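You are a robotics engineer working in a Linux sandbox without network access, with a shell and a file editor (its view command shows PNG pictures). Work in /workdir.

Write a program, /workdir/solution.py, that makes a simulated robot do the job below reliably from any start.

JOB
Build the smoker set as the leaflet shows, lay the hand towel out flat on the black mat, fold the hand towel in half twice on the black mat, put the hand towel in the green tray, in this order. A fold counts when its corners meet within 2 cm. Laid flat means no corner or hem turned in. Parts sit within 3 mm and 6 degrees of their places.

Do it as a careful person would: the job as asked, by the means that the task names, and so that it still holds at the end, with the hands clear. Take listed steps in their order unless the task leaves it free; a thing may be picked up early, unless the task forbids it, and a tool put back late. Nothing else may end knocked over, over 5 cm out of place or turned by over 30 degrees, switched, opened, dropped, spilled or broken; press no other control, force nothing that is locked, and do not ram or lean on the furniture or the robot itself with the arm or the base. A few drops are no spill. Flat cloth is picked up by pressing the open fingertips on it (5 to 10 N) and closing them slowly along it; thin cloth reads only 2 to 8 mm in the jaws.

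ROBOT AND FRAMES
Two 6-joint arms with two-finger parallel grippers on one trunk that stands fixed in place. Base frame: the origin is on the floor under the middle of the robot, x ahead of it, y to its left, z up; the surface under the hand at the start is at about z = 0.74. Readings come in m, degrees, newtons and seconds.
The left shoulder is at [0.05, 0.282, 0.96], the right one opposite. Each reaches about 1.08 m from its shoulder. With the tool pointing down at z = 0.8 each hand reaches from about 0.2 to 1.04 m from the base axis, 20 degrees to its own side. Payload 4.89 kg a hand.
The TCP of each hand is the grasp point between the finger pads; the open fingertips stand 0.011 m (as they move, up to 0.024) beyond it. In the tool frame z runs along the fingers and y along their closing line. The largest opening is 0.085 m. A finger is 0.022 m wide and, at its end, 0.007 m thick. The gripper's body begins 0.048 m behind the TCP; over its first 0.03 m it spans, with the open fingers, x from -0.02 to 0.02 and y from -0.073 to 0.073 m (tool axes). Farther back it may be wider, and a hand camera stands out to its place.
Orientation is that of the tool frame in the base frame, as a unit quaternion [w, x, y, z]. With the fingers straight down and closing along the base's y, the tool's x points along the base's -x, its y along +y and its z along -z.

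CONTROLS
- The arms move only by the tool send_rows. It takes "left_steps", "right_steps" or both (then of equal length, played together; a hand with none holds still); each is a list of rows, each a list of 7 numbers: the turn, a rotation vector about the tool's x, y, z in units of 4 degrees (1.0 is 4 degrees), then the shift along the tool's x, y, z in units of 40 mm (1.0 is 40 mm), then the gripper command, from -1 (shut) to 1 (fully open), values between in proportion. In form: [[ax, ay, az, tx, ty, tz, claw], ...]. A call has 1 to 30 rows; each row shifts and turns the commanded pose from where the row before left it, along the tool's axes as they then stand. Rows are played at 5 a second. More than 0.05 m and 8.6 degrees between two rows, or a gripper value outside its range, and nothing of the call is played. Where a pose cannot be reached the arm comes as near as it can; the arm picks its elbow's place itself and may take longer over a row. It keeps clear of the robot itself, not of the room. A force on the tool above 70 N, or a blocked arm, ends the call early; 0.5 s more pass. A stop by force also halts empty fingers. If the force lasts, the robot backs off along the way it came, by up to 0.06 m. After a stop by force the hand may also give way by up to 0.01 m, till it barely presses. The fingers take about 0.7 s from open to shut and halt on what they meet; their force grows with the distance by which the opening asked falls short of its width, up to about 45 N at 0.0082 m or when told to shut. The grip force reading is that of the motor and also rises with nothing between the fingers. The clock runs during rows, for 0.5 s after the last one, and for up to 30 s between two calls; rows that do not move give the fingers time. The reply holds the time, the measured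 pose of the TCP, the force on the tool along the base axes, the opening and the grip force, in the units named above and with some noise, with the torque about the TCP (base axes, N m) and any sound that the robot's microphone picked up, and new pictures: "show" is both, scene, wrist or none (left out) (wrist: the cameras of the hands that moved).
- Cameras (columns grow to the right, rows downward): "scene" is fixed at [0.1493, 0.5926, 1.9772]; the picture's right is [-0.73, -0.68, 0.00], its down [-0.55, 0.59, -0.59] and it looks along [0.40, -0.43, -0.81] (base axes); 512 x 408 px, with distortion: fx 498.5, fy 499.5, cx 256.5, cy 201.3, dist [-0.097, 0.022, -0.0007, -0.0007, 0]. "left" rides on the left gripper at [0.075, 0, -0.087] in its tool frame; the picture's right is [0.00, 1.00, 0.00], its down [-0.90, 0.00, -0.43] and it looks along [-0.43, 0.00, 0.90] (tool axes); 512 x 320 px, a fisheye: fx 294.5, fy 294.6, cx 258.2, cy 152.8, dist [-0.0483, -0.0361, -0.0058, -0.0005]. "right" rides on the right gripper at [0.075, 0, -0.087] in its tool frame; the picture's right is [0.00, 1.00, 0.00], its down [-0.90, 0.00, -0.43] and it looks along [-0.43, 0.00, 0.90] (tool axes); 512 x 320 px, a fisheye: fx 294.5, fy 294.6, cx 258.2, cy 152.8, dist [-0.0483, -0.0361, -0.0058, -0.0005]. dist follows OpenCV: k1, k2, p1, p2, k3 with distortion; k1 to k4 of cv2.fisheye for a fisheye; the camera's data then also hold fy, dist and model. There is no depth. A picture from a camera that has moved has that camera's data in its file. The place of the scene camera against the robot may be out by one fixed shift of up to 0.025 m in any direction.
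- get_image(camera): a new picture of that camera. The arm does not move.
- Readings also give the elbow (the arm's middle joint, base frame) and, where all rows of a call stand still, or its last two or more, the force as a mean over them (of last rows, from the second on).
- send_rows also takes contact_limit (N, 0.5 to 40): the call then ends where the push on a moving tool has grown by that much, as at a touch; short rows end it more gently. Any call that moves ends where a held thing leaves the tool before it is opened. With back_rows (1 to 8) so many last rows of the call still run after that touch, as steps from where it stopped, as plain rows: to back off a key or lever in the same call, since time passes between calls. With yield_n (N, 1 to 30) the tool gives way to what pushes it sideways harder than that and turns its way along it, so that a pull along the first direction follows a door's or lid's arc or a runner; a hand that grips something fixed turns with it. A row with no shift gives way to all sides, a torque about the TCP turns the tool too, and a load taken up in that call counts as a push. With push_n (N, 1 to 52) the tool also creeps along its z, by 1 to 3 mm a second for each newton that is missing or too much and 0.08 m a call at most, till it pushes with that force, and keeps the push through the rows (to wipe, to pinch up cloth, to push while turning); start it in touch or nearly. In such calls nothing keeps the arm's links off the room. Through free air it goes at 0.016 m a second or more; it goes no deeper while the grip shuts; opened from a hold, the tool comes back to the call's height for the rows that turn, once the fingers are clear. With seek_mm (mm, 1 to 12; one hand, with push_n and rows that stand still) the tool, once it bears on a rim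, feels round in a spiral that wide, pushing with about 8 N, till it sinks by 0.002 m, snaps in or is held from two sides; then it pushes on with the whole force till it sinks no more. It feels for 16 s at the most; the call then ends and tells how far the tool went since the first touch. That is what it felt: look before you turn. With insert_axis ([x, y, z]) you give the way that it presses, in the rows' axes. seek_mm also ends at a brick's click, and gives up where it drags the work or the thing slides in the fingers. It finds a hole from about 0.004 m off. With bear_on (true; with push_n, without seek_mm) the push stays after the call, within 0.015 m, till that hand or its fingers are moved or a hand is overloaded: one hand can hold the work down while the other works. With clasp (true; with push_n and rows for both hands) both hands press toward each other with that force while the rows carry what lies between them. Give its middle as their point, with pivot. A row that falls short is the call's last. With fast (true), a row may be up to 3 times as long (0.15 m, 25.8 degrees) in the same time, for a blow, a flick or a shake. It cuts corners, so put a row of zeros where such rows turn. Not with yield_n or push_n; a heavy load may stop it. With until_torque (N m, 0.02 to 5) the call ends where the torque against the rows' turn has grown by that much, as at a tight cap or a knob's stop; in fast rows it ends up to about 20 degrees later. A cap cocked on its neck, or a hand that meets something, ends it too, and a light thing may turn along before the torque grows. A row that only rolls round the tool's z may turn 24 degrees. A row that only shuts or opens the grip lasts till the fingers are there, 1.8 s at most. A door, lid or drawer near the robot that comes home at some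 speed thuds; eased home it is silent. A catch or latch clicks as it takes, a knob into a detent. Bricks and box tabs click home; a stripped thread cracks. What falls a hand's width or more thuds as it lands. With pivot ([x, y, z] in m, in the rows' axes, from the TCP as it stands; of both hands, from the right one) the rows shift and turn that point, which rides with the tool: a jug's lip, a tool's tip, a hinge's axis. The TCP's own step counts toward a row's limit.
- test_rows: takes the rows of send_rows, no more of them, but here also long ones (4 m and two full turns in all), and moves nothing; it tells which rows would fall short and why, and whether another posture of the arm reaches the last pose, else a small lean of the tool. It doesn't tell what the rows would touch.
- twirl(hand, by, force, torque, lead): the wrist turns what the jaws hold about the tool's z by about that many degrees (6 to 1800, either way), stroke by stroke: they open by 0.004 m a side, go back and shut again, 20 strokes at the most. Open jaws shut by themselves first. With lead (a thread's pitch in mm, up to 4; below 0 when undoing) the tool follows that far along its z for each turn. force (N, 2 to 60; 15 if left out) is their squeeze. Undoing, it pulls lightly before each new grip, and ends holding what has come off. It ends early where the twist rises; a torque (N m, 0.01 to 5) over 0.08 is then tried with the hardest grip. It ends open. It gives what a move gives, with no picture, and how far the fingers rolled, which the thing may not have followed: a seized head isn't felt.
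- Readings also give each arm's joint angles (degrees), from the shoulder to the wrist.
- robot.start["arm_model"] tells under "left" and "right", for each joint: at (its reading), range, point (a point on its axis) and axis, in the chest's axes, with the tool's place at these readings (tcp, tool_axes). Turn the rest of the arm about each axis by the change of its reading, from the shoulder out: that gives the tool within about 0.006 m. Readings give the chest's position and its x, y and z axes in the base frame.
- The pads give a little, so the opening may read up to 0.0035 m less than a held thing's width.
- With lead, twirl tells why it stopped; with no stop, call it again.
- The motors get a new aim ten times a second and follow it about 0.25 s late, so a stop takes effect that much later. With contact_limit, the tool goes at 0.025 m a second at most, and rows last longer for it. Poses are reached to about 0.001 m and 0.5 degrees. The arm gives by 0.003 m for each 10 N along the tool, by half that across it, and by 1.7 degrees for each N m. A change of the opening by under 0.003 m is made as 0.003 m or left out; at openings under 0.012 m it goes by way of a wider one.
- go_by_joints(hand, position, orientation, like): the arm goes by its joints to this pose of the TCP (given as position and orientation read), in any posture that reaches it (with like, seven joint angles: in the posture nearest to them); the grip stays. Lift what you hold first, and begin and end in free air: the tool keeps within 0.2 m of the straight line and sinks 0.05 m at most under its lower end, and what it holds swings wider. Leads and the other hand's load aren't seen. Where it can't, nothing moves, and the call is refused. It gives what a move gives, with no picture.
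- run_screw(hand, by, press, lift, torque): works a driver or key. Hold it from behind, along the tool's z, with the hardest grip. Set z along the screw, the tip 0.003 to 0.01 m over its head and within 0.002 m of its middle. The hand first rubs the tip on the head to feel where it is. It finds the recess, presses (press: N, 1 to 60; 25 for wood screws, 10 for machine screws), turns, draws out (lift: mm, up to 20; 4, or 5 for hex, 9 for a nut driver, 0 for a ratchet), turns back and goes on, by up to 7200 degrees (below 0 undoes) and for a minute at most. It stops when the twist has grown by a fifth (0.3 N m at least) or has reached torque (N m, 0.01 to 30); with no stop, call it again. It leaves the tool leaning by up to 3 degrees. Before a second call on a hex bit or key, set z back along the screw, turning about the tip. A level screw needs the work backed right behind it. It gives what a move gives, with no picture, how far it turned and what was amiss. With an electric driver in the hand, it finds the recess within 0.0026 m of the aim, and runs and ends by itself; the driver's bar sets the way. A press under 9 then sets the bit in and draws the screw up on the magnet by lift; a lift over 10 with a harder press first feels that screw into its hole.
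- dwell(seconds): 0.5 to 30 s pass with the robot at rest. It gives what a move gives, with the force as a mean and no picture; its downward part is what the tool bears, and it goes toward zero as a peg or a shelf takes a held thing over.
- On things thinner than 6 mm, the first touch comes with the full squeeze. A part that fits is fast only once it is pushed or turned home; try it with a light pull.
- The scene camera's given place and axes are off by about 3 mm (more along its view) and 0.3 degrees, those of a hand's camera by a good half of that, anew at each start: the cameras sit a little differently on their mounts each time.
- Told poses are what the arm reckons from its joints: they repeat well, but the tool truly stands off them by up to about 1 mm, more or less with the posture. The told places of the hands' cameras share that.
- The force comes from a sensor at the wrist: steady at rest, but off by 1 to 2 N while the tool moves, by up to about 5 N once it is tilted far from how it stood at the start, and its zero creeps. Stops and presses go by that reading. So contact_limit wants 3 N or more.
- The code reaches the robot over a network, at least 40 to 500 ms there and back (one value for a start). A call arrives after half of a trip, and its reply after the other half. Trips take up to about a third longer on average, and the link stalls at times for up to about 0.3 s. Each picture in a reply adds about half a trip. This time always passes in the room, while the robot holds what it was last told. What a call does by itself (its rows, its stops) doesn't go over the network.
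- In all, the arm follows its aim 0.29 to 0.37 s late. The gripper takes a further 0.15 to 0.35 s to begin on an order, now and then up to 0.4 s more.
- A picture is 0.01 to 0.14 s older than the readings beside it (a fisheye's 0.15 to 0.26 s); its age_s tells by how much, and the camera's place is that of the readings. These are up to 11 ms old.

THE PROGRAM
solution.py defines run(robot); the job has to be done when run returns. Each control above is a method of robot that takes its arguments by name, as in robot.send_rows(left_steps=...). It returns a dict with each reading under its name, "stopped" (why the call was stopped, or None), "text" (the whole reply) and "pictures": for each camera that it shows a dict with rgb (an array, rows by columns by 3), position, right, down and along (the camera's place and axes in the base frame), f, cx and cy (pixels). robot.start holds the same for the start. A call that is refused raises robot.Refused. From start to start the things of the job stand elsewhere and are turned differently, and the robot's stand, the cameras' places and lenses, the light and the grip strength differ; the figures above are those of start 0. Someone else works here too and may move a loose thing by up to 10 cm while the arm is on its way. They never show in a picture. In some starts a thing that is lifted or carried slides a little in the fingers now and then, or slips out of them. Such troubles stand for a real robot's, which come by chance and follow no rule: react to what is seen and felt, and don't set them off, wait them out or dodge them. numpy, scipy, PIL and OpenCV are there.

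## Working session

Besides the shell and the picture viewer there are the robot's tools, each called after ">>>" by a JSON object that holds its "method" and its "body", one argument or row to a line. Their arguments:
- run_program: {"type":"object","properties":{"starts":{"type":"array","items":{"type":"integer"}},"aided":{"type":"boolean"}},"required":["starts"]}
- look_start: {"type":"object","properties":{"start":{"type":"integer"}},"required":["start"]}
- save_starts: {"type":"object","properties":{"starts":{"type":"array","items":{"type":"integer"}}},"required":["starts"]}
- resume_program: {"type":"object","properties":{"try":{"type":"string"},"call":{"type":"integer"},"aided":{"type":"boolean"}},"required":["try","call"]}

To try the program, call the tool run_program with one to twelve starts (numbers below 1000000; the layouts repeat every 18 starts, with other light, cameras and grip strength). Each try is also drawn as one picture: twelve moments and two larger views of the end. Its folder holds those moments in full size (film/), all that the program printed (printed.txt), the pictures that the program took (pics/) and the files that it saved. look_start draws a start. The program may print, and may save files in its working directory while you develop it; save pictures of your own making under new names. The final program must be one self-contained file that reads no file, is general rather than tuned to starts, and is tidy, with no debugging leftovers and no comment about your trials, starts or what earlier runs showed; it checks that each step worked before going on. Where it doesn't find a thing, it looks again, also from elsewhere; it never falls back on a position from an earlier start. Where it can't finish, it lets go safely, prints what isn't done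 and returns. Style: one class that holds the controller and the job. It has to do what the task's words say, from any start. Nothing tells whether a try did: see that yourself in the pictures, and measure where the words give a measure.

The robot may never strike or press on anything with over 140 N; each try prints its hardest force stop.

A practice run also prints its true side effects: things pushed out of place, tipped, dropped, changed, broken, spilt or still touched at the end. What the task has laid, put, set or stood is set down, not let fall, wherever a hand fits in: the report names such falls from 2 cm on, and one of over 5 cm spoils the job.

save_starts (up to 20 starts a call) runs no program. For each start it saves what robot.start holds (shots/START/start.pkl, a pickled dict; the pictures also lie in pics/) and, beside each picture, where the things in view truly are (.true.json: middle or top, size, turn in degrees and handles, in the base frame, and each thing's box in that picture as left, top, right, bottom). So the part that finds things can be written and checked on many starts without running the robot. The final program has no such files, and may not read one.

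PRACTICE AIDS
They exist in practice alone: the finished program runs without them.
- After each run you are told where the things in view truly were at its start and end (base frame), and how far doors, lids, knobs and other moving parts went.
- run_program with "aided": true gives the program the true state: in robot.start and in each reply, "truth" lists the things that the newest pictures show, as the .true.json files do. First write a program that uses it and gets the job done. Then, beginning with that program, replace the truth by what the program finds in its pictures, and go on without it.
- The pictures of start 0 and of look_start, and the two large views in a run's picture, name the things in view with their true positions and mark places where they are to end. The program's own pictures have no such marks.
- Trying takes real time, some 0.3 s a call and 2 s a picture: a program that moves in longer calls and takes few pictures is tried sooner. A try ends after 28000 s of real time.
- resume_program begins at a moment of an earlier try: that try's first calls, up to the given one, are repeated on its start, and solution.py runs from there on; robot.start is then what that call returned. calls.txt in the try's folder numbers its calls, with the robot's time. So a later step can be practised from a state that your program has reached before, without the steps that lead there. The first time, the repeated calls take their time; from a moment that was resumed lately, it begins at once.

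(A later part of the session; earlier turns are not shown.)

```bash
cd /workdir; cat src/40_towel.py src/90_tail.py; cat solution.py dev.py
```

```text
    # ------------------------------------------------------------------ finding the towel

    def find_towel(self, pictures, height=0.006):
        """The towel as seen from above: its outline, area, centre and whether all of it was in view."""
        pitch = 0.0015
        grid = plan_grid(self.on_mat(0.05, 0.13), (0.33, 0.45), pitch, self.mat_yaw)
        pale, shown = self.pale_things(pictures, grid, self.table + height)
        pale &= self.on_table(grid) & (self.behind_stands(grid) < -0.004)
        mask = cv2.morphologyEx(pale.astype(np.uint8), cv2.MORPH_OPEN, disc(1))
        mask = cv2.morphologyEx(mask, cv2.MORPH_CLOSE, disc(3))
        contours = cv2.findContours(mask, cv2.RETR_EXTERNAL, cv2.CHAIN_APPROX_NONE)[0]
        contour = max(contours, key=cv2.contourArea, default=None)
        if contour is None or cv2.contourArea(contour) * pitch ** 2 < 0.004:
            return None
        columns, rows = contour[:, 0].T
        outline = ndimage.gaussian_filter1d(grid[rows, columns], 1.0, axis=0, mode="wrap")
        length = np.r_[0, np.cumsum(np.linalg.norm(np.diff(outline, axis=0), axis=1))]
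        outline = np.stack([np.interp(np.arange(0, length[-1], 0.002), length, c) for c in outline.T], -1)
        if cv2.contourArea(outline.astype(np.float32), oriented=True) < 0:
            outline = outline[::-1]
        body = cv2.drawContours(np.zeros_like(mask), [contour], 0, 1, -1) > 0
        hidden = cv2.dilate((~shown).astype(np.uint8), disc(3))[rows, columns]
        return {"outline": outline, "area": body.sum() * pitch ** 2, "centre": grid[body].mean(0),
                "body": grid[::4, ::4][body[::4, ::4]], "whole": hidden.mean() < 0.01}

    def look_at_towel(self, centre, height=0.006):
        """Looks at the towel from two sides, and again from elsewhere while it is not all in view."""
        search = [self.on_mat(*spot) for spot in ((0, 0), (-0.05, 0.3), (0.15, 0.33), (-0.05, -0.15))]
        towel = None
        for _ in range(6):
            beside = at(heading(self.mat_yaw + 90) * 0.07, 0)
            target = at(centre, self.table)
            views = {hand: self.view_pose(hand, target + SIDE[hand] * beside, 0.44, self.mat_yaw - 90 * SIDE[hand])
                     for hand in HANDS}
            if all(frame[2, 2] < -0.9 for _, frame, _ in views.values()):
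                pictures = self.look(views)
            else:
                hand = min(HANDS, key=lambda name: views[name][1][2, 2])
                self.rest(OTHER[hand])
                poses = [self.view_pose(hand, target + side * beside, 0.46, self.mat_yaw - 30 * side) for side in (1, -1)]
                pictures = [self.look({hand: pose})[0] for pose in poses]
            towel = self.find_towel(pictures, height)
            if towel is not None and towel["whole"]:
                break
            if towel is None and not search:
                break
            centre = search.pop(0) if towel is None else towel["centre"]
        if towel is None:
            raise RuntimeError("the towel was not found")
        return towel

    @staticmethod
    def towel_tips(outline):
        """The points of an outline: each with its place, its inward direction and how like a true corner it is."""
        ahead, behind = unit(np.roll(outline, -7, 0) - outline), unit(outline - np.roll(outline, 7, 0))
        bend = np.degrees(np.arctan2(behind[:, 0] * ahead[:, 1] - behind[:, 1] * ahead[:, 0], (behind * ahead).sum(1)))
        tips = []
        for index in np.flatnonzero((bend > 28) & (bend == ndimage.maximum_filter1d(bend, 17, mode="wrap"))):
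            sides, middles, ragged = [], [], 0.0
            for sign in (-1, 1):
                run = outline[(index + sign * np.arange(3, 19)) % len(outline)]
                _, spread, directions = np.linalg.svd(run - run.mean(0))
                sides.append(directions[0] * np.sign(directions[0] @ (run[-1] - run[0])))
                middles.append(run.mean(0))
                ragged += spread[1] / np.sqrt(len(run))
            angle = np.degrees(np.arccos(np.clip(sides[0] @ sides[1], -1, 1)))
            lengths = np.linalg.lstsq(np.array([sides[0], -sides[1]]).T, middles[1] - middles[0], rcond=None)[0]
            blunt = np.linalg.norm(middles[0] + sides[0] * lengths[0] - outline[index])
            square = np.exp(-0.5 * ((angle - 90) / (12 if angle > 90 else 25)) ** 2)
            crisp = np.exp(-0.5 * (max(blunt - 0.003, 0) / 0.003) ** 2 - 0.5 * (max(ragged - 0.0008, 0) / 0.0015) ** 2)
            tips.append({"at": outline[index], "inward": unit(sides[0] + sides[1]), "corner": square * crisp})
        return tips

    def towel_rectangle(self, towel):
        """The rectangle that fits the towel best: centre, yaw (nearest the mat's), size, and the worst misfit."""
        outline = towel["outline"]
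        centre, _, yaw = cv2.minAreaRect((outline * 1000).astype(np.float32))
        yaw = self.mat_yaw + wrap(yaw - self.mat_yaw, 90)
        size = np.ptp(outline @ axes(yaw).T, axis=0)

        def misfit(values):
            return (np.abs((outline - values[:2]) @ axes(values[2]).T) - values[3:] / 2).max(1)

        fit = least_squares(misfit, [*np.array(centre) / 1000, yaw, *size], loss="soft_l1", f_scale=0.002,
                            x_scale=[1, 1, 400, 1, 1]).x
        corners = fit[:2] + (np.array([(1, 1), (1, -1), (-1, -1), (-1, 1)]) * fit[3:] / 2) @ axes(fit[2])
        missing = np.linalg.norm(outline[:, None] - corners, axis=-1).min(0)
        return {"centre": fit[:2], "yaw": fit[2], "size": fit[3:], "misfit": np.abs(misfit(fit)).max(),
                "corner_gap": missing.max()}

    @staticmethod
    def lies_flat(shape):
        """Whether a fitted towel has its full size, straight hems and all four corners out."""
        return np.all(np.abs(shape["size"] - TOWEL) < 0.011) and shape["misfit"] < 0.009 and shape["corner_gap"] < 0.01

    # ------------------------------------------------------------------ handling cloth

    def pinch_pose(self, hand, hem, inward, bite, camera_side):
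        """A pose with a fingertip on the table on either side of a hem, and the way it shifts as it shuts; or None."""
        depth, spare, creep = bite
        point, gap = hem + inward * (depth - spare) / 2, depth + spare
        yaw = bearing(inward) - 90
        if -heading(yaw) @ camera_side < 0:
            yaw += 180
        options = itertools.product((0, 15, -15, 30, -30, 45, -45), range(-36, 37, 4), (0, 180))
        for swing, lean, flip in sorted(options, key=lambda o: abs(o[0]) + abs(o[1]) + o[2] / 3):
            frame = downward(yaw + swing + flip, lean, yaw + swing)
            position = at(point, self.table + MAT_THICKNESS + 0.011 * abs(frame[2, 0])) - tip_length(gap) * frame[:, 2]
            fingertips = point + np.outer([-1, 1], frame[:2, 1]) * (gap / 2 + 0.004)
            if (self.reaches(hand, position + 0.03 * UP, frame) and self.on_table(fingertips, 0.004).all()
                    and self.hand_clearance(position, frame, gap) > 0.004):
                return position, frame, gap, frame[:, 1] * np.sign(frame[:2, 1] @ inward) * creep * gap / 2
        return None

    def towel_still_there(self, towel, hands):
        """Whether the hands' cameras see the towel where it was."""
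        grid = plan_grid(towel["centre"], 0.22, 0.004)
        views = [self.pale_things([self.snap(hand)], grid, self.table + 0.008) for hand in hands]
        outline = (towel["outline"] - grid[0, 0])[:, ::-1] / 0.004
        body = cv2.fillPoly(np.zeros(grid.shape[:2], np.uint8), [outline.round().astype(np.int32)], 1)
        inside = cv2.erode(body, disc(3)) > 0
        around = (cv2.dilate(body, disc(10)) > cv2.dilate(body, disc(5))) & within(grid, self.mat, self.mat_yaw, MAT, -0.01)
        return any(pale[inside].sum() >= 0.75 * shown[inside].sum() and pale[around].sum() <= 0.15 * shown[around].sum() + 5
                   for pale, shown in views)

    def pinch(self, towel, poses, thickness=0.008):
        """Presses the open fingertips on the cloth and shuts them. Returns the hands that hold it."""
        self.rest(*(hand for hand in HANDS if hand not in poses))
        above = {hand: self.within_reach(hand, p + 0.08 * UP, f) + (g,) for hand, (p, f, g, _) in poses.items()}
        if not self.travel(above, 0.2) or not self.towel_still_there(towel, poses):
            return []
        if not self.move({hand: (p + (thickness + 0.02) * UP, f) for hand, (p, f, _, _) in poses.items()},
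                         {**{hand: (p + thickness * UP,) for hand, (p, *_) in poses.items()}, "step": 0.01}):
            return []
        count = int(max(8, *(gap / 0.006 for _, _, gap, _ in poses.values())))
        shutting = [{hand: (self.pose(hand)[0] + part * shift + (tip_length(gap) - tip_length(gap - part * gap)) * frame[:, 2],
                            None, gap - part * gap) for hand, (_, frame, gap, shift) in poses.items()}
                    for part in np.arange(1, count + 1) / count]
        self.move({**{hand: () for hand in poses}, "rows": 3}, *shutting, {"rows": 2}, push_n=7)
        self.move({**{hand: (self.pose(hand)[0] + 0.015 * UP,) for hand in poses}, "step": 0.008})
        return [hand for hand in poses if self.holds_cloth(hand)]

    def holds_cloth(self, hand):
        return self.gap[hand] == 0 and self.opening(hand) > 0.0012

    def cloth_pose(self, hand, point, height, frame):
        """The pose with the shut fingertips at a height over a point of the mat."""
        return self.within_reach(hand, at(point, self.table + MAT_THICKNESS + height), frame, tip_length(0.005))

    def fingertips(self, hand):
        position, frame = self.pose(hand)
        return position + tip_length(0.005) * frame[:, 2]

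    def let_go(self, hands, away=np.zeros(2), gap=0.035):
        """Opens the fingers a little and draws them off the cloth, upward and in a direction."""
        poses = {hand: self.pose(hand) for hand in hands}
        poses = {hand: (p + f[:, 1] * np.clip(3 * f[2, 1], -1, 1) * gap / 2, f) for hand, (p, f) in poses.items()}
        self.move({**{hand: (p, None, gap) for hand, (p, _) in poses.items()}, "rows": 4}, {"rows": 3},
                  {**{hand: self.within_reach(hand, p + at(0.025 * away, 0.028), f) for hand, (p, f) in poses.items()}, "step": 0.008},
                  {hand: self.within_reach(hand, p + at(0.035 * away, 0.08), f) for hand, (p, f) in poses.items()}, step=0.02)

    def set_cloth_down(self, hands):
        """Lowers whatever cloth the hands hold and lets it go."""
        holding = [hand for hand in hands if self.holds_cloth(hand)]
        if holding:
            self.move({hand: self.cloth_pose(hand, self.fingertips(hand), 0.03, self.pose(hand)[1]) for hand in holding},
                      step=0.025)
        self.let_go(hands)

    # ------------------------------------------------------------------ laying the towel out

    def take_a_corner(self, towel, pull, hands, misses):
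        """Pinches the towel's most corner-like tip in about a direction. Returns the hand and the way into the cloth."""
        def worth(tip):
            missed = sum(np.linalg.norm(tip["at"] - point) < 0.03 for point in misses)
            return tip["corner"] - 1.2 * (tip["inward"] @ pull) - 0.6 * missed + self.random.normal(0, 0.15)

        bite = (min(0.036 + 0.01 * len(misses), 0.06), 0.009, 0.0)
        tips = sorted(self.towel_tips(towel["outline"]), key=worth, reverse=True)
        for inset, tip, hand in itertools.product((0, 0.015, 0.035), tips, hands):
            hem = tip["at"] + inset * tip["inward"]
            pose = self.pinch_pose(hand, hem, tip["inward"], bite, heading(180 - 30 * SIDE[hand]))
            if pose is not None:
                if self.pinch(towel, {hand: pose}, 0.016):
                    return hand, tip["inward"]
                misses.append(tip["at"])
                self.let_go([hand])
                return None, None
        raise RuntimeError("no point of the towel can be taken hold of")

    def drag_towel(self, towel, misses):
        """Pulls the towel by a tip across the middle of the mat. Returns where it should then lie."""
        pull = unit(self.on_mat(0.03, 0) - towel["centre"] + self.random.normal(0, 0.01, 2))
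        end = self.on_mat(*np.clip(self.in_mat_frame(self.mat + 0.16 * pull) + [0.02, 0], -0.14, [0.11, 0.15]))
        hands = sorted(HANDS, key=lambda name: max(np.linalg.norm(p - self.shoulder(name)[:2]) for p in (towel["centre"], end)))
        hand, inward = self.take_a_corner(towel, pull, hands[:1], misses)
        if hand is None:
            return towel["centre"]
        held = self.pose(hand)[1]
        yaw = self.yaw_of(held) + np.clip(wrap(bearing(-pull) - bearing(inward)), -45, 45)
        frame = downward(np.clip(yaw, -130, 130))
        self.move({hand: self.cloth_pose(hand, self.fingertips(hand), 0.05, held)},
                  {hand: self.cloth_pose(hand, end - 0.03 * pull, 0.05, frame)},
                  {hand: self.cloth_pose(hand, end, 0.01, frame)}, step=0.03)
        self.let_go([hand], pull / 2)
        return end - 0.17 * pull

    def trail_towel(self):
        """Lets the towel hang by the left hand alone and lays it out along the mat's diagonal."""
        way = heading(self.mat_yaw + 45)
        held = self.pose("left")[1]
        yaw = self.mat_yaw + (-45 if abs(wrap(self.yaw_of(held) - self.mat_yaw + 45)) < 150 else 135)
        path = ((0.22, 0.39, 0), (0.2, 0.34, 5), (0.14, 0.3, 10), (0.0, 0.16, 20), (-0.13, 0.03, 25), (-0.16, 0.012, 25))
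        legs = [{"left": self.cloth_pose("left", self.mat + along * way, height, downward(yaw, lean, bearing(way)))}
                for along, height, lean in path]
        if self.move({"left": self.cloth_pose("left", self.fingertips("left"), 0.39, held)}, legs[0], {"rows": 3}, *legs[1:], step=0.028):
            self.let_go(["left"], -way, 0.02)
        else:
            self.set_cloth_down(["left"])

    def choose_pair(self, towel, noise, misses):
        """Pinch poses for the two points of the towel most likely to be the ends of one hem; or None."""
        choices = []
        for first, second in itertools.combinations(self.towel_tips(towel["outline"]), 2):
            line = first["at"] - second["at"]
            length = np.linalg.norm(line)
            normal = unit(line[::-1] * [-1, 1])
            sides = (towel["body"] - first["at"]) @ normal
            beyond = min((sides > 0.01).mean(), (sides < -0.01).mean())
            missed = sum(np.linalg.norm(tip["at"] - point) < 0.03 for point in misses for tip in (first, second))
            worth = (first["corner"] + second["corner"] + 0.8 * np.exp(-0.5 * ((length - TOWEL + 0.01) / 0.035) ** 2)
                     - 3 * beyond - 10 * max(length - 0.29, 0) - 0.4 * missed + self.random.normal(0, noise))
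            worth += 0.2 * abs(unit(line) @ heading(self.mat_yaw + 90))
            if line @ heading(self.mat_yaw + 90) < 0:
                first, second = second, first
            if 0.16 < length < 0.31:
< truncated lines 237-306 >
...area"]), towel["centre"], self.mat
            spread, off = towel["area"] / TOWEL ** 2, np.linalg.norm(towel["centre"] - self.mat)
            poses = None
            self.vary("lay")
            if off < 0.17 and (spread > 0.8 or stuck % 3 < 2):
                poses = self.choose_pair(towel, 0.1 * stuck if spread < 0.85 else 0.03 * stuck, misses)
            if poses is not None:
                self.hang_and_lay(towel, poses, misses)
            elif off > 0.17 and self.beside(towel["centre"], "tray") > 0.03 and self.v["drag"]:
                centre = self.drag_towel(towel, misses)
            elif self.take_a_corner(towel, np.zeros(2), ["left"], misses)[0]:
                self.trail_towel()
            else:
                centre = towel["centre"]
        raise RuntimeError("the towel would not lie flat on the mat")

    # ------------------------------------------------------------------ folding

    def fold_over(self, towel, shape, direction, hands, thickness):
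        """Takes the edge that lies against a direction and lays it on the opposite one. True if it was carried over."""
        length, width = np.abs(axes(bearing(direction)) @ axes(shape["yaw"]).T) @ shape["size"]
        aside = heading(bearing(direction) + 90)
        aside *= np.sign(aside @ heading(self.mat_yaw + 90) + 1e-6)
        lanes = {hand: shape["centre"] + aside * SIDE[hand] * (width / 2 - self.v["lane"]) * (len(hands) - 1) - heading(shape["yaw"]) * self.v["off"] for hand in hands}
        poses = {}
        for hand in hands:
            camera_side = aside * SIDE[hand] if len(hands) == 2 else heading(180)
            poses[hand] = self.pinch_pose(hand, lanes[hand] - direction * length / 2, direction, self.v["bite"], camera_side)
        if None in poses.values():
            return False
        if len(self.pinch(towel, poses, thickness + 0.004)) < len(hands):
            self.set_cloth_down(hands)
            return False
        span = length / 2 - self.v["short"]
        legs = []
        for angle in range(20, 181, 20):
            along, height = -span * np.cos(np.radians(angle)), 0.65 * span * np.sin(np.radians(angle))
            legs.append({})
            for hand in hands:
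                yaw = self.yaw_of(poses[hand][1])
                yaw += wrap(bearing(direction) - 90 - yaw, 180) * angle / 180
                frame = downward(yaw, 35 * max(0, angle - 60) / 120, bearing(-direction))
                point = lanes[hand] + along * direction + aside * self.v["skew"] * angle / 180
                legs[-1][hand] = self.cloth_pose(hand, point, height + thickness + self.v["rest"], frame)
        carried = self.move(*legs, step=0.02) and all(map(self.holds_cloth, hands))
        if carried:
            self.let_go(hands, direction, self.v["gap"])
        else:
            self.set_cloth_down(hands)
        return carried

    def nudge(self, strokes, force):
        """Presses shut fingertips on the top layer and slides it; strokes are {hand: (point, shift, height)}."""
        self.rest(*(hand for hand in HANDS if hand not in strokes))
        poses = {hand: self.cloth_pose(hand, point, height, downward(self.mat_yaw - 90 * SIDE[hand]))
                 for hand, (point, _, height) in strokes.items()}
        if not self.travel({hand: (p + 0.04 * UP, f, 0.0) for hand, (p, f) in poses.items()}, 0.2):
            return
        self.move({hand: (p + 0.004 * UP,) for hand, (p, _) in poses.items()}, step=0.01)
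        self.move({**{hand: () for hand in poses}, "rows": 4},
                  {hand: (self.pose(hand)[0] + at(strokes[hand][1], 0),) for hand in poses}, {"rows": 2}, step=0.003, push_n=force)
        self.move({hand: (self.pose(hand)[0] + 0.05 * UP,) for hand in poses}, step=0.012)

    def take_by_corners(self, towel, corner, inward):
        """Grips the four corners of the folded towel, with the fingers on the mat to either side of them."""
        frame = downward(bearing(inward))
        position = at(corner + self.v["reach"] * inward, self.table + MAT_THICKNESS + tip_length(OPEN))
        return bool(self.pinch(towel, {"left": (position, frame, OPEN, np.zeros(3))}, 0.003))

    def move_folded(self, towel, shape, target, target_yaw, floor):
        """Carries the folded towel by its corners and trails it down along its diagonal."""
        hand, inward = "left", heading(shape["yaw"] - 45)
        corner = shape["centre"] + (shape["size"] / 2 * [-1, 1]) @ axes(shape["yaw"])
        if not self.take_by_corners(towel, corner, inward):
            self.set_cloth_down([hand])
            return False
        frame = self.pose(hand)[1]
        lifts = [{hand: self.cloth_pose(hand, corner + along * inward, height, frame)}
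                 for along, height in ((0.04, 0.06), (0.08, 0.13), (0.13, 0.21))]
        self.move(*lifts, step=0.015)
        way, end = heading(target_yaw - 45), self.v["reach"] - 0.097
        path = ((0.06, 0.21, 1), (0.06, 0.15, 1), (0.025, 0.115, 1), (-0.02, 0.07, 0.7), (end + 0.015, 0.03, 0.3), (end, 0.006, 0))
        legs = [{hand: self.cloth_pose(hand, target + way * along, height + floor,
                                       downward(bearing(way), lean * self.v["pitch"], bearing(-way)))}
                for along, height, lean in path]
        self.move({**legs[0], "step": 0.02}, {"rows": 4}, *legs[1:], step=0.01)
        self.let_go([hand], np.zeros(2), 0.06)
        return True

def run(robot):
    Job(robot).run()
import sys; sys.path.insert(0,'/workdir')
from dev import *
def layers(j,two=False):
    """true corners as (bottom-left, top-left, top-right, bottom-right) of fold 1"""
    return np.array(j.robot.truth['hand towel']['own_corners'])[j.order]
def closeups(j,spots):
    pics=j.look({h:j.view_pose(h,at(p,0.75),0.17,yaw,42) for h,(p,yaw) in spots.items()},0.14); j.keep('close',pics=[p['id'] for p in pics])
def spread2(c): return np.linalg.norm(c[:,None,:2]-c[None,:,:2],axis=-1).max()
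def run(robot):
    j=Dev(robot)
    j.variants={'lay':dict(lay_bite=[(0.03,0.006,0.0),(0.04,0.007,1.0)],lay_lean=[35],lay_gap=[0.02,0.035],drag=[True]),
      'fold1':dict(both=[((0.034,0.007,1.0),0.034),((0.042,0.007,1.0),0.042),((0.05,0.007,1.0),0.05)],gap=[0.022,0.045],rest=[0.007],skew=[0.007],lane=[0.02],off=[0]),
      'fold2':dict(both=[((0.042,0.007,1.0),0.042),((0.05,0.007,1.0),0.05)],gap=[0.026,0.05],rest=[0.007],skew=[0],lane=[0],off=[0,0.025]),
      'nudge1':dict(force=[2,4]),'nudge2':dict(force=[2,4]),
      'move':dict(reach=[0.017,0.025],pitch=[0,30]),'tray':dict(reach=[0.017,0.025],pitch=[0,30])}
    try:
        j.survey(); j.keep('survey')
        j.build_smoker(); log('BUILT',j.robot.t)
    except Exception:
        log(traceback.format_exc()); print(traceback.format_exc()[-200:])
    t0=j.robot.t; centre=j.on_mat(-0.07,0.3)
    def look(c,h):
        t=j.look_at_towel(c,h); return t,j.towel_rectangle(t)
    try:
        while j.robot.t<t0+800:
            towel,shape=j.spread_towel(centre); log('FLAT')
            c=(np.array(j.robot.truth['hand towel']['own_corners'])[:,:2]-shape['centre'])@axes(shape['yaw']).T
            j.order=[int(np.argmax(c@d)) for d in((-1,1),(1,1),(1,-1),(-1,-1))]; j.keep('order',order=j.order)
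            j.vary('fold1'); ok=j.fold_over(towel,shape,-heading(shape['yaw']),HANDS,0.004); centre=j.mat
            if not ok: continue
            towel,shape=look(shape['centre']-0.06*heading(shape['yaw']),0.009)
            for k in range(3):
                c=layers(j); A=axes(shape['yaw'])
                if k<2: closeups(j,{'left':(c[0],-35),'right':(c[3],35)})
                err={'left':c[0,:2]+0.007*A[1]-c[1,:2],'right':c[3,:2]+0.007*A[1]-c[2,:2]}
                worst=max(np.linalg.norm(e) for e in err.values())
                if worst<0.006 or worst>0.045 or k==2: break
                j.vary('nudge1'); j.nudge({h:(c[i,:2]+np.array([0.03,-0.03*SIDE[h]])@A,err[h],0.01) for h,i in(('left',1),('right',2))},j.v['force'])
                towel,shape=look(shape['centre'],0.009)
            if worst>0.045: continue
            j.vary('fold2'); ok=j.fold_over(towel,shape,heading(shape['yaw']+90),['left'],0.008)
            if not ok: continue
            towel,shape=look(shape['centre']+0.06*heading(shape['yaw']+90),0.014)
            if shape['size'].max()>0.168: continue
            c=layers(j); closeups(j,{'left':(c.mean(0),-45)})
            e=c[:3,:2].mean(0)-c[3,:2]
            if 0.006<np.linalg.norm(e)<0.03 and j.rng.random()<0.6:
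                j.vary('nudge2'); j.nudge({'left':(c[3,:2]+np.array([0.03,-0.03])@axes(shape['yaw']),e,0.025)},j.v['force']); towel,shape=look(shape['centre'],0.014)
            for k in range(2):
                if spread2(layers(j))>0.04: break
                j.vary('move'); j.move_folded(towel,shape,j.on_mat(-0.03,0.03),j.mat_yaw,0.0); towel,shape=look(j.on_mat(-0.03,0.03),0.014)
            if spread2(layers(j))>0.04: continue
            j.vary('tray'); tray=j.places['tray']
            if j.move_folded(towel,shape,tray[:2],wrap(tray[3],90),0.002):
                centre=tray[:2]; look(centre,0.016); closeups(j,{'left':(layers(j).mean(0),-45)}); j.stage=None
    except Exception:
        log(traceback.format_exc()); print(traceback.format_exc()[-200:])
"""logging wrapper used during development only"""
import copy, time, pickle, traceback, numpy as np
from main import *
def log(*a):
    open('log.txt','a').write(' '.join(str(x) for x in a)+'\n')
def r3(v,k=3): return np.round(np.asarray(v,float),k).tolist()
class Spy:
    def __init__(s,robot):
        s.r=robot; s.start=robot.start; s.Refused=robot.Refused; s.truth={}; s.n=0; s.t=0; s.note(robot.start)
    def note(s,r):
        for t in r.get('truth') or []: s.truth[t['name']]=t
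    def __getattr__(s,name):
        def call(**k):
            t0=time.time(); r=getattr(s.r,name)(**k); s.n+=1; s.note(r)
            if name=='get_image':
                p=r['pictures'][k['camera']]; log(' #%d'%s.n,'pic',k['camera']); return r
            if 'time' in r:
                s.t=r['time']
                hs=[h for h in HANDS if h+'_steps' in k] or HANDS
                extra={a:b for a,b in r.items() if not a.startswith(('left_','right_','chest','left joints','right joints')) and a not in('text','pictures','truth','time','stopped')}
                log(' #%d'%s.n,'t',r['time'],name if name!='send_rows' else len(k[hs[0]+'_steps']),{a:b for a,b in k.items() if 'steps' not in a} or '',*[f"{h[0]} {r[h+'_position']} F{r[h+'_wrist_force']} g{r[h+'_finger_gap']}" for h in hs],(r['stopped'] or '')[:90],str(extra or '')[:260] if not r['stopped'] else r.get('heard',''),'rt%.0f'%(time.time()-t0))
            return r
        return call
class Dev(Job):
    def __init__(s,robot):
        super().__init__(Spy(robot)); s.npic=0; s.aided='truth' in robot.start; s.stage=None; s.v={}; s.rng=np.random.default_rng(int(np.asarray(robot.start['pictures']['scene']['rgb']).sum()))
    def develop(s,camera,raw):
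        p=super().develop(camera,raw); s.npic+=1; p['id']=s.npic
        keep={k:raw[k] for k in raw}; st={k:v for k,v in s.state.items() if k not in('pictures','text','arm_model','truth')}
        pickle.dump(dict(camera=camera,raw=keep,state=st,truth=dict(s.robot.truth),mount=s.mount.get(camera),places=copy.deepcopy(s.places),call=s.robot.n),open('p%03d.pkl'%s.npic,'wb'))
        return p
    def keep(s,tag,**k):
        env={a:copy.deepcopy(getattr(s,a)) for a in('mat','mat_yaw','table','table_near','table_left','places','stands','wood_tint')}
        pickle.dump(dict(tag=tag,env=env,truth=dict(s.robot.truth),call=s.robot.n,t=s.robot.t,stage=s.stage,v=dict(s.v),**k),open('events.pkl','ab'))
    def towel_truth(s):
        t=s.robot.truth.get('hand towel'); return t and (t['own_corners'],t['lies_open'],t['top_z'])
    def find_towel(s,pictures,height=0.006):
        t=super().find_towel(pictures,height); s.keep('towel',pics=[p['id'] for p in pictures],towel=t,height=height)
        if t is None: log('TOWEL none'); return t
        sh=s.towel_rectangle(t)
        log('TOWEL pics',[p['id'] for p in pictures],'area %.2f'%(t['area']/TOWEL**2),t['whole'],{k:r3(v,4) for k,v in sh.items()},'TRUE',s.towel_truth()); return t
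    def pinch(s,towel,poses,*a,**k):
        r=super().pinch(towel,poses,*a,**k); log('PINCH',list(poses),'->',r,[s.opening(h) for h in poses])
        s.peek('pinched',list(poses),poses=poses); return r
    def peek(s,tag,hands,**k):
        if s.aided and s.stage in ('fold1','fold2','tray','move'):
            p=s.snap(hands[0]); s.keep(tag,pic=p['id'],tips={h:s.fingertips(h) for h in hands},gaps={h:s.opening(h) for h in hands},**k)
    def let_go(s,hands,*a,**k):
        s.peek('release',list(hands)); return super().let_go(hands,*a,**k)
    def vary(s,stage):
        s.stage=stage; s.v={k:v[s.rng.integers(len(v))] for k,v in s.variants[stage].items()}
        if 'both' in s.v: s.v['bite'],s.v['short']=s.v.pop('both')
        log('STEP',stage,s.v)
    def drag_towel(s,*a): log('STEP drag'); s.stage='drag'; return super().drag_towel(*a)
    def trail_towel(s,*a): log('STEP trail'); s.stage='trail'; return super().trail_towel(*a)
    def towel_still_there(s,*a):
        r=super().towel_still_there(*a)
        if not r: log('NOT THERE pic',s.npic)
        return r
    def move(s,*legs,**k):
        way=s.waypoints(legs,k.get('step',0.04)); r=super().move(*legs,**k)
        if r and 'push_n' not in k:
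            for h,w in way.items():
                e=np.linalg.norm(w[-1][0]-s.pose(h)[0])
                if e>0.006: log('SHORT',h,r3(w[-1][0]),r3(e))
        return r
    def note(s,*a):
        log(*[x if isinstance(x,str) else r3(x,2) for x in a])
    def true(s,name):
        t=s.robot.truth.get(FULL[name]); return t and (t['centre'][:2],t['foot_top_z'][0],t['yaw'],t['tilt'])
    def measure(s,name,pictures,*a):
        before=s.places[name].copy(); r=super().measure(name,pictures,*a)
        v=s.outline_score(pictures,s.visible_edges(name,pictures),s.places[name][None])[0]
        log('MEASURE',name,'pic',[p['id'] for p in pictures],r,r3(s.places[name],4),'moved',r3((s.places[name]-before)[:3]*1000,1),'%.2f'%v,'TRUE',s.true(name)); return r
    def read_tin(s):
        super().read_tin(); log('TIN',s.npic,s.places['tin'][3],'TRUE',s.true('tin'))
    def calibrate(s):
        r=super().calibrate(); log('CAL',r,r3(s.mount['right']*1000,2),r3(s.places['board'],4)); return r
    def find_things(s,pictures,names):
        super().find_things(pictures,names); log('FOUND',[p['id'] for p in pictures],{n:r3(s.places[n]) if n in s.places else None for n in names})
    def plan_grip(s,name):
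        r=super().plan_grip(name); log('PLAN',name,[(round(s.yaw_of(f)),r3(f[2,0],2)) for f in r]); return r
FULL={'coaster':'copper coaster','glass':'small whisky glass','stone':'grey chilling stone','top':'oak smoker top','basket':'steel chip basket','lid':'walnut smoker lid','tin':'red oak chip tin','dish':'blue almond dish','board':'slate serving board'}
```

```bash
cd /workdir; sed -n 232,312p src/40_towel.py; cat tools/tsum.py tools/off.py tools/ptruth.py tools/tcorn.py
```

```text
                     - 3 * beyond - 10 * max(length - 0.29, 0) - 0.4 * missed + self.random.normal(0, noise))
            worth += 0.2 * abs(unit(line) @ heading(self.mat_yaw + 90))
            if line @ heading(self.mat_yaw + 90) < 0:
                first, second = second, first
            if 0.16 < length < 0.31:
                choices.append((worth, first, second, normal * np.sign(sides.mean())))
        for _, first, second, normal in sorted(choices, key=lambda choice: -choice[0]):
            poses = {}
            for hand, tip, other in (("left", first, second), ("right", second, first)):
                across = normal if normal @ tip["inward"] > 0.5 else tip["inward"]
                outward = unit(tip["at"] - other["at"])
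                hem = tip["at"] + 0.018 * (tip["inward"] - across * (across @ tip["inward"]))
                poses[hand] = self.pinch_pose(hand, hem, across, self.v["lay_bite"], outward)
                if poses[hand] is None or poses[hand][1][:2, 0] @ outward < 0:
                    break
            else:
                return poses
        return None

    def held_edge(self, ahead, height, width, lean=0.0):
        """Poses of both hands holding an edge of the towel across the mat."""
        poses = {}
        for hand in HANDS:
            point = self.on_mat(ahead, SIDE[hand] * width / 2 + max(0, width - 0.27) / 3)
            frame = downward(self.mat_yaw - 90 * SIDE[hand], lean, self.mat_yaw)
            poses[hand] = self.cloth_pose(hand, point, height, frame)
        return poses

    def hang_and_lay(self, towel, poses, misses):
        """Lifts the towel by two points, pulls the edge between them taut and lays it out from the far side."""
        holding = self.pinch(towel, poses)
        tips = {hand: self.fingertips(hand)[:2] for hand in HANDS}
        if len(holding) < 2:
            misses += [tips[hand] for hand in HANDS if hand not in holding]
            return self.set_cloth_down(HANDS)
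        middle, line = (tips["left"] + tips["right"]) / 2, tips["left"] - tips["right"]
        width = np.linalg.norm(line) - 0.01
        swing = wrap(bearing(line) - self.mat_yaw - 90)
        legs = []
        for part, height in ((0.0, 0.1), (0.33, 0.24), (0.67, 0.3)):
            centre = middle + (self.on_mat(0.0, 0) - middle) * min(1, 0.25 + 1.5 * part)
            yaw = self.mat_yaw + swing * (1 - part)
            legs.append({hand: self.cloth_pose(hand, centre + SIDE[hand] * width / 2 * heading(yaw + 90), height,
                                               downward(yaw - 90 * SIDE[hand])) for hand in HANDS})
        if not self.move(*legs, self.held_edge(0.03, 0.32, width), step=0.035) or not all(map(self.holds_cloth, HANDS)):
            return self.set_cloth_down(HANDS)
        self.move(self.held_edge(0.03, 0.32, 0.32), step=0.005, contact_limit=3)
        width = np.linalg.norm((self.fingertips("left") - self.fingertips("right"))[:2]) - 0.006
        self.note("WIDTH", width * 1000)
        if self.holds_cloth("left") and (width > 0.3 or not self.holds_cloth("right")):
            self.move({"right": (None, None, OPEN)}, {"rows": 5})
            self.rest("right")
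            return self.trail_towel()
        free, end, lean = TOWEL - self.v["lay_bite"][0], self.v["lay_bite"][0] - 0.148, self.v["lay_lean"]
        path = ((0.165, free - 0.012, 10), (0.125, free - 0.025, 12), (0.07, free - 0.07, 18), (-0.01, 0.1, 26),
                (end + 0.025, 0.028, lean), (end, 0.011, lean))
        if self.move(self.held_edge(0.17, free + 0.03, width, 10), {"rows": 3},
                     *({**self.held_edge(ahead, height, width, lean), "step": 0.018} for ahead, height, lean in path), step=0.025):
            self.let_go(HANDS, -heading(self.mat_yaw), self.v["lay_gap"])
        else:
            self.set_cloth_down(HANDS)

    def spread_towel(self, centre):
        """Works on the towel until it lies flat and square on the mat. Returns it and its rectangle."""
        best, stuck, misses, last = 0.0, 0, [], None
        for _ in range(16):
            towel = self.look_at_towel(centre)
            shape = self.towel_rectangle(towel)
            on_mat = within(towel["outline"], self.mat, self.mat_yaw, MAT)
            if self.lies_flat(shape) and on_mat.all() and abs(shape["yaw"] - self.mat_yaw) < 15:
                return towel, shape
            if last is not None and np.linalg.norm(towel["centre"] - last) > 0.03:
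                misses.clear()
            stuck = 0 if towel["area"] > best + 0.003 else stuck + 1
            best, last, centre = max(best, towel["area"]), towel["centre"], self.mat
            spread, off = towel["area"] / TOWEL ** 2, np.linalg.norm(towel["centre"] - self.mat)
            poses = None
            self.vary("lay")
            if off < 0.17 and (spread > 0.8 or stuck % 3 < 2):
                poses = self.choose_pair(towel, 0.1 * stuck if spread < 0.85 else 0.03 * stuck, misses)
            if poses is not None:
import sys,itertools
sys.path.insert(0,'/workdir/tools')
from off import *
def pairs(c):
    c=np.array(c); D=np.linalg.norm(c[:,None]-c[None],axis=-1)*1000
    return D
rows={'fold1':[],'fold2':[],'tray':[]}
for d in sys.argv[1:]:
    ev=events(d); j=job(0); seq=''
    for e in ev:
        if e['tag']!='towel' or e['towel'] is None: continue
        setenv(j,e); sh=j.towel_rectangle(e['towel']); tr=e['truth'].get('hand towel')
        st=e['stage']; a=e['towel']['area']/TOWEL**2
        if st in rows and tr:
            D=pairs(tr['own_corners'])
            if st=='fold1':
                m=min([(D[0,1],D[2,3]),(D[1,2],D[3,0])],key=max)
            else: m=(D.max(),)
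            rows[st].append((str(e['v']),d.split('start')[1],e['pics'],np.round(m).astype(int).tolist(),np.round(sh['size']*1000).astype(int).tolist(),round(sh['misfit']*1000),round((tr['top_z']-.74)*1000)))
            seq+=' %s:%d'%(st[0]+st[-1],max(m))
        else:
            seq+=' %s%.0f%s'%({'lay':'L','drag':'D','trail':'T',None:'-'}.get(st,'?'),100*(tr['lies_open'] if tr else a),'*' if j.lies_flat(sh) else '')
    print(d.split('/')[-1],seq,'t',ev[-1]['t'])
for k,v in rows.items():
    print(k)
    last=None
    for r in sorted(v,key=lambda r:r[0]):
        if r[0]!=last: print(' ',r[0]); last=r[0]
        print('    ',*r[1:])
import sys,json,pickle,glob,types
sys.path.insert(0,'/workdir'); sys.path.insert(0,'/workdir/tools')
import numpy as np, cv2
from montage import montage
import main; from main import *
def truth(s):
    return {t['name']:t for c in('scene','left','right') for t in json.load(open(f'/workdir/shots/{s%18}/pics/000_{c}.true.json'))['things']}
def job(s):
    r=types.SimpleNamespace(start=pickle.load(open(f'/workdir/shots/{s%18}/start.pkl','rb')))
    return Job(r)
def pic(j,png,gap=0.085):
    """develop a saved picture; the tool pose is reckoned back from the camera's"""
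    p=json.load(open(png[:-4]+'.json')); p['rgb']=cv2.imread(png)[...,::-1].copy(); cam=png.split('_')[-1][:-4]
    if cam!='scene':
        C=np.array([p['right'],p['down'],p['along']]).T; T=np.array([[0,1,0],[-0.9031,0,-0.4295],[-0.4295,0,0.9031]]).T
        R=Rotation.from_matrix(C@T.T); x,y,z,w=R.as_quat()
        j.state=dict(j.state); j.state[cam+'_orientation']=[w,x,y,z]; j.state[cam+'_position']=np.array(p['position'])-R.as_matrix()@CAMERA_AT; j.state[cam+'_finger_gap']=gap
    return j.develop(cam,p)
def bgr(c): return np.clip(c,0,255).astype(np.uint8)[...,::-1].copy()
def events(d):
    f=open(d+'/events.pkl','rb'); out=[]
    while True:
        try: out.append(pickle.load(f))
        except EOFError: return out
def load(j,d,n,mount=None):
    r=pickle.load(open(f'{d}/p{n:03d}.pkl','rb')); j.state=r['state']
    if r['camera'] in HANDS: j.mount[r['camera']]=r['mount'][:3] if mount is None else mount
    p=j.develop(r['camera'],r['raw']); p['id']=n; p['truth']=r['truth']; p['call']=r['call']; return p
def setenv(j,ev):
    for k,v in ev['env'].items(): setattr(j,k,v)
FULL={'coaster':'copper coaster','glass':'small whisky glass','stone':'grey chilling stone','top':'oak smoker top','basket':'steel chip basket','lid':'walnut smoker lid','tin':'red oak chip tin','dish':'blue almond dish','board':'slate serving board'}
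import sys
sys.path.insert(0,'/workdir/tools')
from off import *
for d in sys.argv[1:]:
    T=[e for e in events(d) if e['tag']=='towel'][0]['truth']; b=T[FULL['board']]; yaw=wrap(b['yaw']+90,180)-90; c=np.array(b['centre'][:2]); s=d.split('start')[1].strip('/').rjust(5)
    for n in PARTS:
        t=T[FULL[n]]; e=(np.array(t['centre'][:2])-c-{'tin':1,'dish':-1}.get(n,0)*RECESS_SPACING*heading(yaw))*1000
        s+=' %s(%2.0f %2.0f)'%(n[:2],*e)
        if n=='stone': s+='%3.0f'%wrap(t['yaw']-yaw,90)
        if n=='tin': s+='%3.0f'%wrap(t['yaw']-yaw)
        if t['tilt']>1: s+='T%d'%t['tilt']
    print(s)
import sys,itertools
sys.path.insert(0,'/workdir/tools')
from off import *
np.set_printoptions(linewidth=200)
want=sys.argv[1].split(',')
for d in sys.argv[2:]:
    ev=events(d); j=job(0)
    for e in ev:
        if e['tag']!='towel' or e['towel'] is None or e['stage'] not in want: continue
        setenv(j,e); sh=j.towel_rectangle(e['towel']); tr=e['truth'].get('hand towel')
        c=np.array(tr['own_corners']); loc=np.c_[(c[:,:2]-sh['centre'])@axes(sh['yaw']).T,c[:,2]-.742]*1000
        D=np.linalg.norm(c[:,None]-c[None],axis=-1).max()*1000
        if e['stage']=='fold2' and D>100: continue
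        if e['stage']=='fold1': loc=loc[np.lexsort((loc[:,2],loc[:,1]>0))]
        else: loc=loc[np.argsort(loc[:,2])]
        print(d.split('start')[1][:-1].rjust(2),e['pics'][0],e['stage'],*e['v'].values(),np.round(sh['size']*1000).astype(int),' '.join('(%d %d %d)'%tuple(np.round(p)) for p in loc))
```

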